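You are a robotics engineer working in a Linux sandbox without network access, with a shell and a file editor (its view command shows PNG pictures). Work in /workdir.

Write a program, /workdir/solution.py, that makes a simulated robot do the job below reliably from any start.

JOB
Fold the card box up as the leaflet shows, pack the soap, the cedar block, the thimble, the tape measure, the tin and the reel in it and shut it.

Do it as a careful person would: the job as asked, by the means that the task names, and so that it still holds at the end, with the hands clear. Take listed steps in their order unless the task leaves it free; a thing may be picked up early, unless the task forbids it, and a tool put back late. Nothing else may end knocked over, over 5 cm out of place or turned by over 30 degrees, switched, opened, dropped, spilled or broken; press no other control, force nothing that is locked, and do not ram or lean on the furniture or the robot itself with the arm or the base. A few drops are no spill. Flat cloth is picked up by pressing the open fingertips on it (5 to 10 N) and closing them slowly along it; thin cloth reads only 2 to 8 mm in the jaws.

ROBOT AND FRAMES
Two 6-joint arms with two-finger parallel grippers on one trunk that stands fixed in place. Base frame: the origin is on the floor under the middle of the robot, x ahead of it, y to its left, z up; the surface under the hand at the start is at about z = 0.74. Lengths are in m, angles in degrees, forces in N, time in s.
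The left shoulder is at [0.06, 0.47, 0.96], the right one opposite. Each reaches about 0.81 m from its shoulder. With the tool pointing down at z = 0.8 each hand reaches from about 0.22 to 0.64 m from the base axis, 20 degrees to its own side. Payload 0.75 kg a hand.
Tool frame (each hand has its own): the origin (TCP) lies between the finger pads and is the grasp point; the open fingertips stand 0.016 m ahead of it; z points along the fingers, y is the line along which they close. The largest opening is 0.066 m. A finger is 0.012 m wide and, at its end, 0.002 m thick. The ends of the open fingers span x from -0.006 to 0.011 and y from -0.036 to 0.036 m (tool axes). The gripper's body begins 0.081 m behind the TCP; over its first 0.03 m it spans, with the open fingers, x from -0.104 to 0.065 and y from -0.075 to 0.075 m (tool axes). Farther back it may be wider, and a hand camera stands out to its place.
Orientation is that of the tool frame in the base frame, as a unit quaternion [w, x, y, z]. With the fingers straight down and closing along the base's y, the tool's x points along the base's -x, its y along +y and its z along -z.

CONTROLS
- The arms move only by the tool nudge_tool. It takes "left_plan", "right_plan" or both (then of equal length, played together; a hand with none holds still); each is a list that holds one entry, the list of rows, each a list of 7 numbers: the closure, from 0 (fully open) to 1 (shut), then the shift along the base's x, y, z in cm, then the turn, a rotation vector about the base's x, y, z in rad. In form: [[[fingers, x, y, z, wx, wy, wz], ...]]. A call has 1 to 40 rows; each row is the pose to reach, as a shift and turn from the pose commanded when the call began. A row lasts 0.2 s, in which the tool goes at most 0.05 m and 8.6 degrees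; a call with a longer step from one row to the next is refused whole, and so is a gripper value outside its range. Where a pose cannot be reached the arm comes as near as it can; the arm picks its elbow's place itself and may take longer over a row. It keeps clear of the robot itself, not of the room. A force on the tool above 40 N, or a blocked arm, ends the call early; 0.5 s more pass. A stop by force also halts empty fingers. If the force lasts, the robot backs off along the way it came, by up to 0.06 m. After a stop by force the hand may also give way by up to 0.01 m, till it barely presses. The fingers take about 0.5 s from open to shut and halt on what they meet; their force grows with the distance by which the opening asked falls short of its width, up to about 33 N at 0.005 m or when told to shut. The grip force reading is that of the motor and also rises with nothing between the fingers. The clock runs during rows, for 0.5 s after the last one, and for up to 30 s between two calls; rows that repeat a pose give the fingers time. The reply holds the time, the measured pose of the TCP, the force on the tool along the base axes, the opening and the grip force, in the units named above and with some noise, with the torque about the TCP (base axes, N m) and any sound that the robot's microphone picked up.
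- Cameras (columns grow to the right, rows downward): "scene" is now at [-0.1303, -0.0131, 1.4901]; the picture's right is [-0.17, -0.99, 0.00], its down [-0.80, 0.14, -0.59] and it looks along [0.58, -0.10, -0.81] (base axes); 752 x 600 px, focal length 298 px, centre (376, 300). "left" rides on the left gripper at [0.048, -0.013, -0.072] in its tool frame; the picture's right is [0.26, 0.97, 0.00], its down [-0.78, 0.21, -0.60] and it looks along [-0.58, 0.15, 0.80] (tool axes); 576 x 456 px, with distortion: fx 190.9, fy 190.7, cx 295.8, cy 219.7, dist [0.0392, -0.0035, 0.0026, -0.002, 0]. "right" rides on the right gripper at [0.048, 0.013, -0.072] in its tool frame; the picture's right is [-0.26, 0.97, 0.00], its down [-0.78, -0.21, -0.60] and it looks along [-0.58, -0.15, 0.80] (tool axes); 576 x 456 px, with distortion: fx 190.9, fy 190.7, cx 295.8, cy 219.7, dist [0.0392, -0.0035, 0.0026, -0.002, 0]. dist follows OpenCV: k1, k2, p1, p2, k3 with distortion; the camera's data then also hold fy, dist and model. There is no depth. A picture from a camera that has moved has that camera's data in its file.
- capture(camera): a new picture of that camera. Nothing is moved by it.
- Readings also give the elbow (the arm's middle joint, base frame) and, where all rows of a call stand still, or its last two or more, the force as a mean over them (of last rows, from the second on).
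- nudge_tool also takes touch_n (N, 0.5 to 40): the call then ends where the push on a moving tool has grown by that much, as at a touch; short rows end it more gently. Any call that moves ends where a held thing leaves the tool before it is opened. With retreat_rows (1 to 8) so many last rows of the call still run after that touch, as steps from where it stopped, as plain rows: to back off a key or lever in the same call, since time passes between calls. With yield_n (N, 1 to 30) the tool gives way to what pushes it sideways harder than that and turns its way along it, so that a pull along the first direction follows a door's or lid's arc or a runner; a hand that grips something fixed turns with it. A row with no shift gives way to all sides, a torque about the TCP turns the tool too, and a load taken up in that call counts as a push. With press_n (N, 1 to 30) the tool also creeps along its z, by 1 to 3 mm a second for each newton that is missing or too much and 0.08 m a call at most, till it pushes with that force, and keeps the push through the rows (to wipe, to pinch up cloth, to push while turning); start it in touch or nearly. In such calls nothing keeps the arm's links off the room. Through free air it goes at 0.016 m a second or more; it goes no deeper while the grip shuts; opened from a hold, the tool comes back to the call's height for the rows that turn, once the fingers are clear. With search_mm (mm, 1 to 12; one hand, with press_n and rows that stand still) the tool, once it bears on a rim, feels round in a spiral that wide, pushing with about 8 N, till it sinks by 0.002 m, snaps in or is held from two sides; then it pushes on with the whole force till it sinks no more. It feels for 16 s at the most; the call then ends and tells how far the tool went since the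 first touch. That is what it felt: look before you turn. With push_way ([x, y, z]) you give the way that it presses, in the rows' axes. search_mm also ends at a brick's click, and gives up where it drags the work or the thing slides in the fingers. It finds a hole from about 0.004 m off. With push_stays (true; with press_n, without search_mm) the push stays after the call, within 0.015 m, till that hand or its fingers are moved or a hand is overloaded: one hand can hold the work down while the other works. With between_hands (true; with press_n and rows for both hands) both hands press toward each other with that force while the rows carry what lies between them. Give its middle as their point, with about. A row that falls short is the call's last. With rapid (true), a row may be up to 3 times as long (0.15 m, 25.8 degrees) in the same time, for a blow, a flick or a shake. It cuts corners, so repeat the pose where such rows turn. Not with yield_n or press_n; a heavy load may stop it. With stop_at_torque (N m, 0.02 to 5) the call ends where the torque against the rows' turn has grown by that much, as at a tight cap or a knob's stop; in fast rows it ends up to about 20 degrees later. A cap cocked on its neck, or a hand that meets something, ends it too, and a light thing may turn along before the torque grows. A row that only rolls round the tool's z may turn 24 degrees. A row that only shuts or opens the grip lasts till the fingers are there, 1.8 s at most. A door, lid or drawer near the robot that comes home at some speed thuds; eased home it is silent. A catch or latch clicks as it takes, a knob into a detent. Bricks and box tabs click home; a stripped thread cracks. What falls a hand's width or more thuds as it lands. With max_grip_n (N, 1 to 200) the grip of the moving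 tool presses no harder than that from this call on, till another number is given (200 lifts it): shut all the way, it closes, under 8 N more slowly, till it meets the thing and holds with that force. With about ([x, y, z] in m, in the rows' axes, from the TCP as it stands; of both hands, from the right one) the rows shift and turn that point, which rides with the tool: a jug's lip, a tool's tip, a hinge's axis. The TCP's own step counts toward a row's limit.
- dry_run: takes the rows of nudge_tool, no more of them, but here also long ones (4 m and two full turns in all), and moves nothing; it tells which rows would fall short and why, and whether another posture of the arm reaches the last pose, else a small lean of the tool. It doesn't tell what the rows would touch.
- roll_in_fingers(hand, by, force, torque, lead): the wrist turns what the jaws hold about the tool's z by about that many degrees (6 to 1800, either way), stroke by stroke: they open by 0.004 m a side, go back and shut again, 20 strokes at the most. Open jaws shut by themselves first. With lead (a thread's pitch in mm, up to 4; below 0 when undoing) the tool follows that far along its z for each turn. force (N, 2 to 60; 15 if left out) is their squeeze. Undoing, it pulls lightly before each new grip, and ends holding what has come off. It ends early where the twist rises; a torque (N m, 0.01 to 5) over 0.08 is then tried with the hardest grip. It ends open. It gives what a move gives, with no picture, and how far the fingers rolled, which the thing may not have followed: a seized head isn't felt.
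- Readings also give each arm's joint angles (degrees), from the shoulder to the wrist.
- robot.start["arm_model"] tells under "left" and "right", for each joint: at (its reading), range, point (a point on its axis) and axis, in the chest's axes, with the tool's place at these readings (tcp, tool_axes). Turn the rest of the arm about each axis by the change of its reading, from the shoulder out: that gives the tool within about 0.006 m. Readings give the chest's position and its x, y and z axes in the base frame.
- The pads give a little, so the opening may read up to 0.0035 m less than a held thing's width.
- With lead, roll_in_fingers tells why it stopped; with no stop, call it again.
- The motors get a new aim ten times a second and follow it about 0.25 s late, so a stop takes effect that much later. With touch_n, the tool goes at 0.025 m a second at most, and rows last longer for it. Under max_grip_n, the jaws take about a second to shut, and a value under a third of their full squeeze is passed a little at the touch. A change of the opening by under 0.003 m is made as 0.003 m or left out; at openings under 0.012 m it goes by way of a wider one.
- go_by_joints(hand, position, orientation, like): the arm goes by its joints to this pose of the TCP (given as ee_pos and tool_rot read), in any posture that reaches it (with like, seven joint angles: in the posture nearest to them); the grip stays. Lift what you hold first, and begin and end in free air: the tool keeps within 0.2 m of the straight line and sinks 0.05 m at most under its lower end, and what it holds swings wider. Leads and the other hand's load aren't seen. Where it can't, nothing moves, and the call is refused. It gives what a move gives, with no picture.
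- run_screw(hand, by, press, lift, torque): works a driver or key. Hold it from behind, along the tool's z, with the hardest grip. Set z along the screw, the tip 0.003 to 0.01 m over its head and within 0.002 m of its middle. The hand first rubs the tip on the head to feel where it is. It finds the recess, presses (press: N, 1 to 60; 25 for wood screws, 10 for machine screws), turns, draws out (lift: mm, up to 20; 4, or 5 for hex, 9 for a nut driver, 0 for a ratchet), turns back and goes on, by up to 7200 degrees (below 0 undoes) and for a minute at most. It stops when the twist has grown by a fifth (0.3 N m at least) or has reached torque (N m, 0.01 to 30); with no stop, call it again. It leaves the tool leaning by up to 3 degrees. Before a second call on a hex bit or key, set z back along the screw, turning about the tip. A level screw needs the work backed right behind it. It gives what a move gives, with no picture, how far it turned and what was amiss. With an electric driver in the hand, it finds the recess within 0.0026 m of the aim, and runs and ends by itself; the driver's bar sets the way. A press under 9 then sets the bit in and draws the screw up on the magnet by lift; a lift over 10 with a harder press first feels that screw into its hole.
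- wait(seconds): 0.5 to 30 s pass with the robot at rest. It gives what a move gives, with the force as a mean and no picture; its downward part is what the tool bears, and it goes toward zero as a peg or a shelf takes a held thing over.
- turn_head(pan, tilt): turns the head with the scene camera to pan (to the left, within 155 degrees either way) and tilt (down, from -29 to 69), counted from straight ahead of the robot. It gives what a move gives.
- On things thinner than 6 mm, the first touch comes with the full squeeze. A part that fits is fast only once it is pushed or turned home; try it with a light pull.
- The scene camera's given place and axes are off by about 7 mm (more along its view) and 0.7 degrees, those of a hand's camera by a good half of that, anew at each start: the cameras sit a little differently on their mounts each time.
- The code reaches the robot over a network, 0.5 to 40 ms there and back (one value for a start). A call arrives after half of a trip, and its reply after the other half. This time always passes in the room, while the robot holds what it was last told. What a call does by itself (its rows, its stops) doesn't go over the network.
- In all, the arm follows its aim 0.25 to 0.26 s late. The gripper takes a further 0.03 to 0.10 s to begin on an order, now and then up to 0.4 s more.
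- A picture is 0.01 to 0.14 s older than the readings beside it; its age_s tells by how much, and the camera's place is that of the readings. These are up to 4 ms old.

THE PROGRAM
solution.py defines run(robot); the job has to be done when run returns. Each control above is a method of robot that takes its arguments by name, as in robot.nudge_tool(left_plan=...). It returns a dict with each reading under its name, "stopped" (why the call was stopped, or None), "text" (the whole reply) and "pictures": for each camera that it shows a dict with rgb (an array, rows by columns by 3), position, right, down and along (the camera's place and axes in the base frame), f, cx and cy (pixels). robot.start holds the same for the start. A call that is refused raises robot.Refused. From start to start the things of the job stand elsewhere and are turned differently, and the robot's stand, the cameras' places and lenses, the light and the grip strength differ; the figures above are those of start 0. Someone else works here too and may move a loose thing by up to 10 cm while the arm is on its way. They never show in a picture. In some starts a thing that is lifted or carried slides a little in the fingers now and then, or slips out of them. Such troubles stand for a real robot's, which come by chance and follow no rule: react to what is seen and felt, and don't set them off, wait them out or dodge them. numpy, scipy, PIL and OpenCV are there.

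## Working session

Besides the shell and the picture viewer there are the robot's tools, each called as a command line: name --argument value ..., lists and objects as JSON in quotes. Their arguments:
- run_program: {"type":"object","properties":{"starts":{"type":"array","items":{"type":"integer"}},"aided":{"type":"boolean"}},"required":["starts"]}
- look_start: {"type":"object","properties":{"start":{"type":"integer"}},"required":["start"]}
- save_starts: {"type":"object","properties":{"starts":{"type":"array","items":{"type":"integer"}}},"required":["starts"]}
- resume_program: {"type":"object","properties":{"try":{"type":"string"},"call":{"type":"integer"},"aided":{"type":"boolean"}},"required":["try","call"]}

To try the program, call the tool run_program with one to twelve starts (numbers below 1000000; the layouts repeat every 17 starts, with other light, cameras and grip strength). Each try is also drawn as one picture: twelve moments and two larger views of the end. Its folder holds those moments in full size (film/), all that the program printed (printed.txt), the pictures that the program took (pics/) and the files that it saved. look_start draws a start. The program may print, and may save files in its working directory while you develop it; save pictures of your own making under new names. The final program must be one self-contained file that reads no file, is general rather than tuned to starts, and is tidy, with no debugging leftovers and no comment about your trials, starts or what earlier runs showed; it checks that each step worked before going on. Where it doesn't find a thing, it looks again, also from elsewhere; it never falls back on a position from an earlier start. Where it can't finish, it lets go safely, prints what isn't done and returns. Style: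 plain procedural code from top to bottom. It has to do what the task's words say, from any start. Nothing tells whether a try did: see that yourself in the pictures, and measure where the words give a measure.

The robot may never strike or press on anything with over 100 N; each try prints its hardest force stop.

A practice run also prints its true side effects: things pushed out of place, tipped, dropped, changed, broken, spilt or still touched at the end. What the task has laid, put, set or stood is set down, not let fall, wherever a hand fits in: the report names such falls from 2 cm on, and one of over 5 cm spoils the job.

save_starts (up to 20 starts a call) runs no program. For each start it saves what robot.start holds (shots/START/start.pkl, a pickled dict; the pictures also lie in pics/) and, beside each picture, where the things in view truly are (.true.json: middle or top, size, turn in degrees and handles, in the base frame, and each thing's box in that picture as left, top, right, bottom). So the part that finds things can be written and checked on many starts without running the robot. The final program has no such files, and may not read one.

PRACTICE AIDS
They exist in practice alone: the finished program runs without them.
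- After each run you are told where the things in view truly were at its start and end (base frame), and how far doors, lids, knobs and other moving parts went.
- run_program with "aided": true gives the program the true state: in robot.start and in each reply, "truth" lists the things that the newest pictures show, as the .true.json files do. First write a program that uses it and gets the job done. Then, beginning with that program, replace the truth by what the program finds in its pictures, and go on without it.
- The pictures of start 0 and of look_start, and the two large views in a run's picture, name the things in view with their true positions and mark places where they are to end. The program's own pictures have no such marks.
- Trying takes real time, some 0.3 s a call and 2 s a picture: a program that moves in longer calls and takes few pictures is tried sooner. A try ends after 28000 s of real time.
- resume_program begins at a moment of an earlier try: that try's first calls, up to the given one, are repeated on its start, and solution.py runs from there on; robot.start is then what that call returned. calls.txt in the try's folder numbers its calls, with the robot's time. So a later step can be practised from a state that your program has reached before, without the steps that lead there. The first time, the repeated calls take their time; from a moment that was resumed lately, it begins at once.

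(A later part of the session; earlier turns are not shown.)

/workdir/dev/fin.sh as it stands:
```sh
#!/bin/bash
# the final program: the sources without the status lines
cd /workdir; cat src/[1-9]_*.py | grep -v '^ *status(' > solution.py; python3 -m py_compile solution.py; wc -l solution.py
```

```bash
cd /workdir && dev/fin.sh && cp solution.py dev/final_104.py && cp -r src dev/src_104 && grep -n "status\|debug\|TODO" solution.py; python3 -m pyflakes solution.py 2>&1 | head; cat src/5_things.py src/8_lid.py
```

```text
1881 solution.py
python3.13: No module named pyflakes
# ---------------------------------------------------------------- moving the things

def spot_things(view):
    """Notes where the scene picture shows the things that are not packed yet."""
    for name in THINGS:
        spot = None if name in S['packed'] else locate(name, view)
        if spot is not None:
            S['spots'][name] = spot
        else:
            S['spots'].pop(name, None)


def seek(name):
    """Looks for a thing on the table with the scene camera, or else with the hands' cameras; tells whether it is there."""
    if name in S['spots']:
        return True
    spot_things(overview())
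    for hand, s in SIDE.items():
        for x, y in ((.40, .36), (.52, .36), (.48, .12), (.32, .06), (.27, .30)):
            if name not in S['spots']:
                leave(hand)
                jump(hand, np.array([x, s * y, TABLE + clear_height() + .03]), frame(np.array([.3, -s * .2, -1]), -X))
                spot = locate(name, take(hand), np.array([x + .07, s * y]))
                if spot is not None:
                    S['spots'][name] = spot
        stand_back(hand)
    return name in S['spots']


def find(name):
    if not seek(name):
        raise RuntimeError(f'the {name} was not found')


def room(name, point):
    """How far a point of the table is from the other things and from the box's walls."""
    edges = rim()
    walls = np.linalg.norm(edges[edges[:, 2] > TABLE + .02, :2] - point[:2], axis=1) - .006
    return min([*walls, *(np.linalg.norm(place - point[:2]) - .55 * THINGS[other][0] for other, place in others(name).items())],
               default=1)


def is_in_box(name):
    return name in S['spots'] and np.all(np.abs(in_box_frame([*S['spots'][name][:2], TABLE])[:2]) < [.0965, .0815])


def is_hemmed_in(name):
    """Whether a wall or the open lid leaves the hand no room at a thing on the table."""
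    edges = rim()
    needed = np.interp(edges[:, 2] - TABLE, [.01, .02, .06, .07], [0, *[THINGS[name][0] / 2 + .02] * 2, .1])
    return not is_in_box(name) and np.any(np.linalg.norm(edges[:, :2] - S['spots'][name][:2], axis=1) < needed)


def grasps(name, spot):
    """Ways to take a thing, the best first: tool axes, the width taken and the jaws' direction in degrees."""
    length, breadth, _, is_round, _ = THINGS[name]
    ways = [(breadth, a) for a in range(0, 180, 15)] if is_round else [(breadth, spot[2] + 90), (length, spot[2])]
    found = []
    for span, angle in ways:
        jaws = np.array([*cs(angle), 0])
        gap = min(room(name, spot + s * jaws * min(OPEN, span + .026) / 2) for s in (1, -1))
        if gap < .008 and is_in_box(name):
            continue
        for tilt in (0, 7, -7, 14, -14, 20, -20, 30, -30, 38, -38, 45, -45, 52, -52):
            fingers = np.cross(jaws, UP) * cs(tilt)[1] - UP * cs(tilt)[0]
            cost = abs(tilt) + abs(angle - 90) / 30 + 50 * (span > breadth) + 6000 * max(0, .018 - gap)
            found += [(cost, frame(fingers, s * np.cross(jaws, fingers)), span, angle) for s in (1, -1)]
    return [way[1:] for way in sorted(found, key=lambda way: way[0])]


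def parking_places(name, hand):
    """Other free places beside the working area, the nearest first."""
    ends = S['ends'][0] + .045, S['ends'][1] - .045
    places = [np.array([x, y, TABLE]) for x in np.arange(max(.29, S['edge'] + .05), .63, .015)
              for y in SIDE[hand] * np.array([.40, .425, .45, .48]) if ends[0] < y < ends[1]]
    distances = [np.linalg.norm(place[:2] - S['spots'][name][:2]) for place in places]
    return [places[i] for i in np.argsort(distances) if distances[i] > .03 and room(name, places[i]) > .055]


def route(start, end):
    """Points from over start to over end, as low as the box lets a thing and the hand pass."""
    edges, points = rim(), np.linspace(start, end, 12)
    relief = np.interp(np.abs(edges[:, 1] - points[:, 1:2]), [.06, .08, .13, .2], [0, .07, .07, .3])
    points[:, 2] = np.maximum(TABLE + .03, (edges[:, 2] + .028 - relief).max(1))
    return points


def carrying_path(name, tool, turn, points, place):
    """Poses from over the thing down to it, along the points and down to its place."""
    low = (.004 if name == 'tape measure' else .006) * UP + .005 * abs(tool[2, 0]) * UP + .004 * tool[:, 2] * [1, 1, 0]
    start, turns = np.array([*points[0, :2], TABLE]) + low, [rot(t * turn * UP) for t in np.linspace(0, 1, len(points))]
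    across = [(point + turned @ low, turned @ tool) for point, turned in zip(points, turns)]
    return [(start - .07 * tool[:, 2], tool), (start, tool)] + across + [(place + turns[-1] @ low, across[-1][1])]


def plan_carry(name, hand, places, line, fits=None):
    """A path to one of the places, where the thing lies along line (degrees), with the width taken and
    the arm's posture, or None.  If fits is given, it has to approve of the hand's axes at the place."""
    spot = np.array([*S['spots'][name][:2], TABLE])
    routes = [route(spot, place) for place in places]
    for tool, span, angle in grasps(name, S['spots'][name]):
        lengthwise = span > THINGS[name][1]
        if (fits and lengthwise) or posture(hand, carrying_path(name, tool, 0, spot[None] + .03 * UP, spot)) is None:
            continue
        aligned = wrap(2 * np.radians(line + 90 * (not lengthwise) - angle)) / 2
        for turn in [aligned, aligned - np.pi * np.sign(aligned)] + ([] if fits else [0, .6, -.6, 1.2, -1.2]):
            if fits and not fits(rot(turn * UP) @ tool):
                continue
            for points, place in zip(routes, places):
                path = carrying_path(name, tool, turn, points, place)
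                near = posture(hand, way_up(hand, path[0], .02)[::-1] + path + way_up(hand, path[-1], .06))
                if near is not None:
                    return path, span, near
    return None


def pick(name, hand, planner):
    """Takes a thing where the hand's camera last saw it and brings it over its place; returns the tip's place there."""
    plan = planner()
    for attempt in range(4):
        if plan is None:
            return None
        expected, (path, span, near) = S['spots'].pop(name), plan
        arrive(hand, (*path[0], closure(span + .026)), near, .02)
        spot = locate(name, take(hand), expected)
        if spot is None and S['troubles'] < 2:
            raise RuntimeError(f'the {name} is not where it was seen')
        spot = expected if spot is None else spot
        S['spots'][name], shift = spot, (spot - expected) * [1, 1, 0]
        if attempt and np.linalg.norm(shift) < .005:
            path = [(tip + shift * (i < 3), tool) for i, (tip, tool) in enumerate(path)]
            break
        plan = planner()
        if plan and np.linalg.norm(shift) < .02 and np.abs(plan[2] - near).max() < .5:
            path, span, _ = plan
            break
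    else:
        raise RuntimeError(f'the {name} is not seen twice at one place')
    move({hand: [path[0], (path[1][0] - .02 * path[1][1][:, 2],)]}, step=.015)
    settle(hand)
    go(hand, path[1][0], step=.008)
    go(hand, grip=1., hold=2, max_grip_n=10)
    del S['spots'][name]
    if not .012 < width(hand) < span + .012:
        raise RuntimeError(f'the {name} is not in the fingers')
    S['holding'][hand] = path[1]
    S['on_the_way'].add(name)
    move({hand: path[2:-1]}, loaded=True)
    return path[-1][0]


def put(name, hand, tip):
    """Sets down what the hand holds."""
    move({hand: [(np.array([*tip[:2], S['aim'][hand][0][2]]),), (tip + .024 * UP,)]}, step=.012, loaded=True)
    settle(hand)
    go(hand, tip, push=-1.5 * UP, step=.004, hold=1)
    status(hand, 'put ' + name)
    if width(hand) < .01:
        raise RuntimeError(f'the {name} has slipped out')
    go(hand, grip=closure(width(hand) + .011), push=NONE, hold=2)
    del S['holding'][hand]
    leave(hand, .06)
    S['on_the_way'].remove(name)


def nearest_hand(name):
    return 'left' if S['spots'][name][1] > 0 else 'right'


def set_aside(name, line=0):
    find(name)
    hand = nearest_hand(name)
    tip = pick(name, hand, lambda: plan_carry(name, hand, parking_places(name, hand)[:30:2], line))
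    if tip is None:
        raise RuntimeError(f'the {name} is out of reach')
    put(name, hand, tip)
    jaws = S['aim'][hand][1][:, 1]
    S['spots'][name] = np.array([*tip[:2], np.degrees(np.arctan2(jaws[0], -jaws[1]))])


def clear_table():
    """Sets aside what stands where the box is to be folded; tells whether there was nothing left to move."""
    spot_things(overview())
    for name in THINGS:
        find(name)
    in_the_way = [name for name, (x, y, _) in S['spots'].items() if abs(y) < .365 and x < max(.67, S['edge'] + .38)]
    for name in in_the_way:
        set_aside(name)
    return not in_the_way


# ---------------------------------------------------------------- folding: lid, wings and flap

def raise_lid():
    """The front hand tips the card up, so that the lid hand can get under the flap and raise back wall and lid."""
    hand, holder = S['lid'], S['front']

    def pose(back, lid, reach, slope):
        (axes, origin), (c, s) = panel('lid', {'back': back, 'lid': lid}), cs(slope)
        return grip(axes @ [0, reach, 0] + origin + .002 * UP, -Y * c - UP * s, UP * c - Y * s, .06, X)

    def poses(slope):
        return ([pose(start, 0, .36, slope), pose(start, 0, .303, slope)]
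                + [pose(a, 0, np.interp(a, [0, 30], [.303, .28]), slope) for a in np.linspace(start + 3, 90, 30)]
                + [pose(90, a, .28, slope) for a in (8, 16, 24, 32, 14)]
                + [pose(a, 12, .28, slope) for a in np.linspace(85, 40, 8)] + [pose(38, 10, .36, slope)])

    start = max(0, S['state']['back'] - 6)
    tow(.41, .085, 0)
    path = approach(hand, (45, 40, 50), poses, .002)
    move({holder: [wall_pose(90, UP, .04 * (start < 5))]}, step=.004)
    move({hand: path[1:2]}, step=.008)
    press_wall(90, 12)
    move({hand: path[2:-10]})
    call('wait', seconds=10)
    move({hand: path[-10:]})
    S['state'].update(back=44, lid=14)
    watch('back', 'lid')


def bend_wing(name):
    """Takes a wing by its faces and turns it in."""
    hand, s, start, peak = S['lid'], np.sign(CREASES[name][1][0]), S['state'][name], 150

    def poses(option):
        lean, more = option

        def pose(angle, opening=0, back_off=0, more=more):
            axes, origin = panel(name, {name: angle, 'back': S['state']['back'] + more * min(1, (angle - start) / 40)})
            c, t = cs(np.interp(angle, [0, 110], [lean, 32]))
            fingers = -axes[:, 1] * c - s * axes[:, 0] * t
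            point = axes @ [s * .1207, .248, CARD / 2] + origin - back_off * fingers
            return grip(point, fingers, axes[:, 2], opening, -s * axes[:, 0], NONE, 0)

        return ([pose(start, .04, .05), pose(start, .04), pose(start)] + [pose(a) for a in np.linspace(start, peak, 21)]
                + [pose(a) for a in np.linspace(peak, .62 * peak, 6)] + [pose(.62 * peak, .04, d, 0) for d in (0, .06)])

    path = present([(lean, more) for more in (15, 5) for lean in (10, 20, 0)], poses, .03)
    take_panel(path[1], path[2])
    move({hand: path[3:24]})
    call('wait', seconds=12)
    move({hand: path[24:30]})
    move({hand: path[30:31]}, hold=2)
    move({hand: path[31:]})
    S['state'][name] = 86
    watch(name, 'back', 'lid', 'flap')


def take_panel(around, shut):
    hand = S['lid']
    move({hand: [around]})
    settle(hand)
    move({hand: [shut]}, hold=3, max_grip_n=200)
    status(hand, 'panel taken')
    if not .0008 < width(hand) < .006:
        raise RuntimeError('the panel is not in the fingers')


def squeeze_wing(name):
    """Squeezes a bent wing flat on the lid, so that it stays leaning inward."""
    hand, s, start, peak = S['lid'], np.sign(CREASES[name][1][0]), S['state'][name], 172

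    def poses(lean):
        axes, origin = panel('lid', {})

        def pose(angle, gap=0, back_off=0):
            c, t = cs((180 - angle) / 2)
            middle = -s * X * c + axes[:, 2] * t
            fingers = -axes[:, 1] * cs(lean)[0] + middle * cs(lean)[1]
            point = axes @ [s * .0917, .24, CARD / 2] + origin + .022 * c * middle - back_off * fingers
            return grip(point, fingers, s * X * t + axes[:, 2] * c, .054 * t + .003 * c + gap, -middle, 2.5 * middle * (gap == 0), 0)

        return ([pose(start, .024, .07), pose(start, .024), pose(start)] + [pose(a) for a in np.linspace(start, peak, 15)]
                + [pose(a) for a in np.linspace(peak, 100, 5)] + [pose(100, .028), pose(100, .028, .07)])

    path = present((28, 25, 31, 35, 22), poses, .03)
    move({hand: path[1:2]})
    settle(hand)
    move({hand: path[2:18]}, max_grip_n=200)
    call('wait', seconds=12)
    status(hand, 'squeezed')
    move({hand: path[18:]})
    S['state'][name] = 97
    watch(name, 'back', 'lid')


def bend_flap():
    """Takes the flap by its faces and turns it in."""
    hand, peak = S['lid'], 108
    back, lid, start = (S['state'][name] for name in ('back', 'lid', 'flap'))

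    def poses(option):
        lean, low = option

        def pose(angle, opening=0, back_off=0, less=max(0, back + lid - low)):
            lowered = less * np.clip((angle - start - 20) / 80, 0, 1)
            axes, origin = panel('flap', {'flap': angle, 'back': back - .6 * lowered, 'lid': lid - .4 * lowered})
            c, s = cs(lean)
            fingers = -axes[:, 1] * c - X * s
            point = axes @ [.02, .2968, CARD / 2] + origin - back_off * fingers
            return grip(point, fingers, axes[:, 2], opening, X * c - axes[:, 1] * s, NONE, 0)

        return ([pose(start, .04, .04), pose(start, .04), pose(start)] + [pose(a) for a in np.linspace(start, peak, 15)]
                + [pose(a) for a in np.linspace(peak, .6 * peak, 6)] + [pose(.6 * peak, .05, d, 0) for d in (0, .05)])

    path = present([(lean, low) for low in (20, 10) for lean in (10, 20, 30, 0)], poses, .03)
    take_panel(path[1], path[2])
    move({hand: path[3:18]})
    call('wait', seconds=12)
    move({hand: path[18:24]})
    move({hand: path[24:25]}, hold=2)
    move({hand: path[25:]})
    S['state'].update(flap=60, back=min(back, 26))
    stand_back(hand)
    watch('flap', 'back', 'lid')


# ---------------------------------------------------------------- packing and shutting

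# each thing's place along the box's x, and the side of the robot on which its row lies
SLOTS = {'soap': (-.051, 'left'), 'reel': (.009, 'left'), 'tin': (.059, 'left'),
         'cedar block': (-.051, 'right'), 'tape measure': (.013, 'right'), 'thimble': (.065, 'right')}


def place_box(y=0):
    tow(.40, y, 0)
    let_go(S['front'])
    spot_things(overview())
    return True


def uncover(name):
    """Tows the box away from a thing that lies too close to it or under the lid, sets that aside and tows the box back."""
    if abs(S['state']['pose'][1]) < .04:
        place_box(-.07 if name in S['spots'] and nearest_hand(name) == S['front'] else .18)
    if seek(name) and not is_in_box(name):
        set_aside(name)
    place_box()


def pack(name):
    """Lays a thing in its place in the box, clear of where wings and flap will come."""
    x, row = SLOTS[name]
    slot = x, -.023 if row == S['front'] else .034, CARD

    def fits(tool):
        lean = -tool[:, 2] @ toward(X)
        return abs(lean) < .36 and abs(x + .047 * lean) < .074

    if abs(S['state']['pose'][1]) > .04 or not seek(name) or is_hemmed_in(name):
        uncover(name)
    if name in S['on_the_way'] and (name not in S['spots'] or S['troubles'] > 4):
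        print(f'The {name} left the fingers and was not taken up again: it is in the box only if it slides in from the lid.')
        S['spots'].pop(name, None)
        S['packed'][name] = slot
        return True
    find(name)
    hand, planned = nearest_hand(name), at(*slot)
    line = np.degrees(np.arctan2(*toward(X)[1::-1]))

    def planner():
        stays = is_in_box(name) and (S['troubles'] > 1 or np.linalg.norm(S['spots'][name][:2] - planned[:2]) < .015)
        return None if stays or is_hemmed_in(name) else plan_carry(name, hand, [planned], line, fits)

    stand_back(OTHER[hand])
    tip = pick(name, hand, planner)
    if tip is not None:
        look([hand])
        put(name, hand, tip + at(*slot) - planned)
    elif is_in_box(name):
        slot = in_box_frame([*S['spots'].pop(name)[:2], TABLE + CARD])
    else:
        return None if is_hemmed_in(name) else set_aside(name, S['spots'][name][2] + 50)
    S['packed'][name] = slot
    return True


def lower_lid():
    """The lid hand brings the lid over, while the front hand braces the box on its front wall.
    It ends astride the lid's crease: one finger holds the lid down, the other backs the box."""
    hand, helper = S['lid'], S['front']
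    stand_back(hand)
    watch('flap', 'back', 'lid')
    back, lid = S['state']['back'], S['state']['lid']

    def braces(slope):
        return [slanted(y, z, slope, .01, -press * UP)
                for y, z, press in ((-.095, .05, 0), (-.083, .05, 0), (-.083, .0425, 0), (-.083, .0425, 16))]

    def poses(option):
        low, side = option

        def on_lid(back, lid, push, gap=0, back_off=0):
            (axes, origin), turn = panel('lid', {'back': back, 'lid': lid}), back + lid
            c, s = cs(np.interp(turn, [37, 100, 130, 156], [low, 38, 55, 57]))
            point = axes @ [0, .1297 + np.interp(turn, [95, 138], [.135, .055]), -.001 - gap] + origin + back_off * Y
            opening = np.interp(turn, [15, 30, 60, 100], [.002, .03, .03, OPEN])
            return grip(point, -Y * c - UP * s, Y * s - UP * c, opening, side * X, push * axes[:, 2])

        def on_wall(back, push, slope=low + 10, opening=.03, back_off=0):
            (axes, origin), (c, s) = panel('back', {'back': back}), cs(slope)
            return grip(axes @ [0, .1235, 0] + origin + back_off * Y, -Y * c - UP * s, UP * c - Y * s, opening, side * X, -push * Y)

        if lid > 32 and back > 38:  # the wings of a lid so bent catch on the back ears unless the wall comes up first
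            return ([on_wall(back, 0, back_off=.045)] + [on_wall(*terms) for terms in np.linspace((back, 0), (90, 11), 8)]
                    + [on_wall(90, 10, 40, .06), on_wall(90, 8, 52, OPEN), on_wall(90, 5, 58, OPEN), on_lid(88, 68, 2)])
        return ([on_lid(back, lid, 0, .015, .08), on_lid(back, lid, 0, .015)] + [on_lid(a, lid + 8, 1) for a in np.linspace(back, 86, 7)]
                + [on_lid(a, b, 2) for a, b in np.linspace((86, lid + 10), (88, 68), 16)])

    move({helper: approach(helper, (45, 52, 38), braces, .006, .07)[1:]}, step=.004)
    path = approach(hand, [(low, side) for side in (1, -1) for low in (20, 28, 14, 35)], poses, 0, .1)
    S['state'].update(back=54, lid=50)
    move({hand: path[:9]}, step=.015)
    status(hand, 'raised back')
    move({hand: path[9:]}, step=.008)
    S['state'].update(back=89, lid=64)
    go(helper, push=NONE)
    status(helper, 'lowered')
    move({helper: [slanted(-.097, .05, 45, .01), slanted(-.14, .07, 48, .01)]}, step=.008)
    confirm(SIDE, ['lid', 'flap'])


def outside(name, place, lid, flap=90, gap=0):
    """A point on the middle line of the lid or its flap, while the back wall stands upright."""
    axes, origin = panel(name, {'back': 90, 'lid': lid, 'flap': flap})
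    return axes @ [0, place, -gap] + origin


def fork(low, high, push=NONE):
    """The pose with the fingertips at these two points of the box's middle plane."""
    return grip(low, np.cross(high - low, X), high - low, np.linalg.norm(high - low), X, push)


def lower_fingertip(hand):
    """Its place in the box frame."""
    tip, tool = here(hand)
    return in_box_frame(tip - width(hand) / 2 * tool[:, 1] * np.sign(tool[2, 1]))


def tuck_flap():
    """The front hand's lower finger pushes the flap just past the inner wall, and the upper one takes the lid down.
    A flap bent further would lose its spring, which has to keep the lid shut."""
    hand, backer = S['front'], S['lid']
    lid, flap = S['state']['lid'], S['state']['flap']

    def pose(low, shove=0, press=0):
        return fork(low, low + [0, .036, .0174], shove * Y - press * UP)

    def squeeze(low, shove, press):
        answer = None, None, None, toward(-(shove + 3.5) * (Y + .35 * UP))
        move({hand: [pose(low, shove, press)], backer: [answer]}, step=.003)
        finger = lower_fingertip(hand)
        status(hand, 'squeeze %.1f %.1f %s %s' % (shove, press, 1000 * finger, 1000 * lower_fingertip(backer)))
        return finger[1] + .0825 - lower_fingertip(backer)[1], finger[2]

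    over = outside('flap', .308, lid, flap, .021)
    move({hand: [pose(over - .075 * Y), pose(over)]}, step=.01)
    settle(hand)
    move({hand: [pose(outside('flap', .308, lid, flap, .001))]}, step=.004)
    status(hand, 'near')
    shove, press, goal = 2, 2, -.0695
    for height in (.079, .066, .057):
        for _ in range(12):
            y, z = squeeze(np.array([0, -.069, height]), shove, press)
            if y < goal:
                shove += min(1, .4 + 100 * (goal - y))
            elif z > height + .004:
                press, goal = press + 1, goal + .0005
            else:
                break
        else:
            raise RuntimeError('the flap does not go in')
        status(hand, 'steered')
    move({hand: [pose(np.array([0, -.071, .057]), 0, press), fork(np.array([0, -.102, .062]), outside('lid', .255, 80), -press * UP)],
          backer: [(None, None, None, NONE)]}, step=.004)
    status(hand, 'entered')


def shut_lid():
    """Tucks the flap in, unless it is in already, and presses the lid home."""
    hand = S['front']

    def pressing(lid, press, lift=0):
        high = outside('lid', .262, lid) + lift * UP
        return fork(high - [0, .06, .004], high, -press * UP)

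    if S['state']['back'] + S['state']['lid'] < 167:
        lower_lid()
        tuck_flap()
    else:
        approach(hand, [0], lambda _: [pressing(80, 0, .01), pressing(92, 0)])
    move({hand: [pressing(91, 6)]}, step=.003)
    S['state'].update(back=88, lid=92, flap=88)
    status(hand, 'held')
    stand_back(S['lid'])
    call('wait', seconds=25)
    status(hand, 'down')
    move({hand: [pressing(91, 0, .025)]}, step=.003)
    status(hand, 'lifted')
    move({hand: [pressing(91, 0, .06)]})
    leave(hand)
    watch('lid', 'back')
    turn = S['state']['back'] + S['state']['lid']
    if 160 < turn < 195:  # the wings, inside the back ears, fix the back wall
        S['state'].update(back=87.5, lid=turn - 87.5)
    else:
        S['state'].update(back=54, lid=50, flap=66)
        watch('lid', 'back')
```

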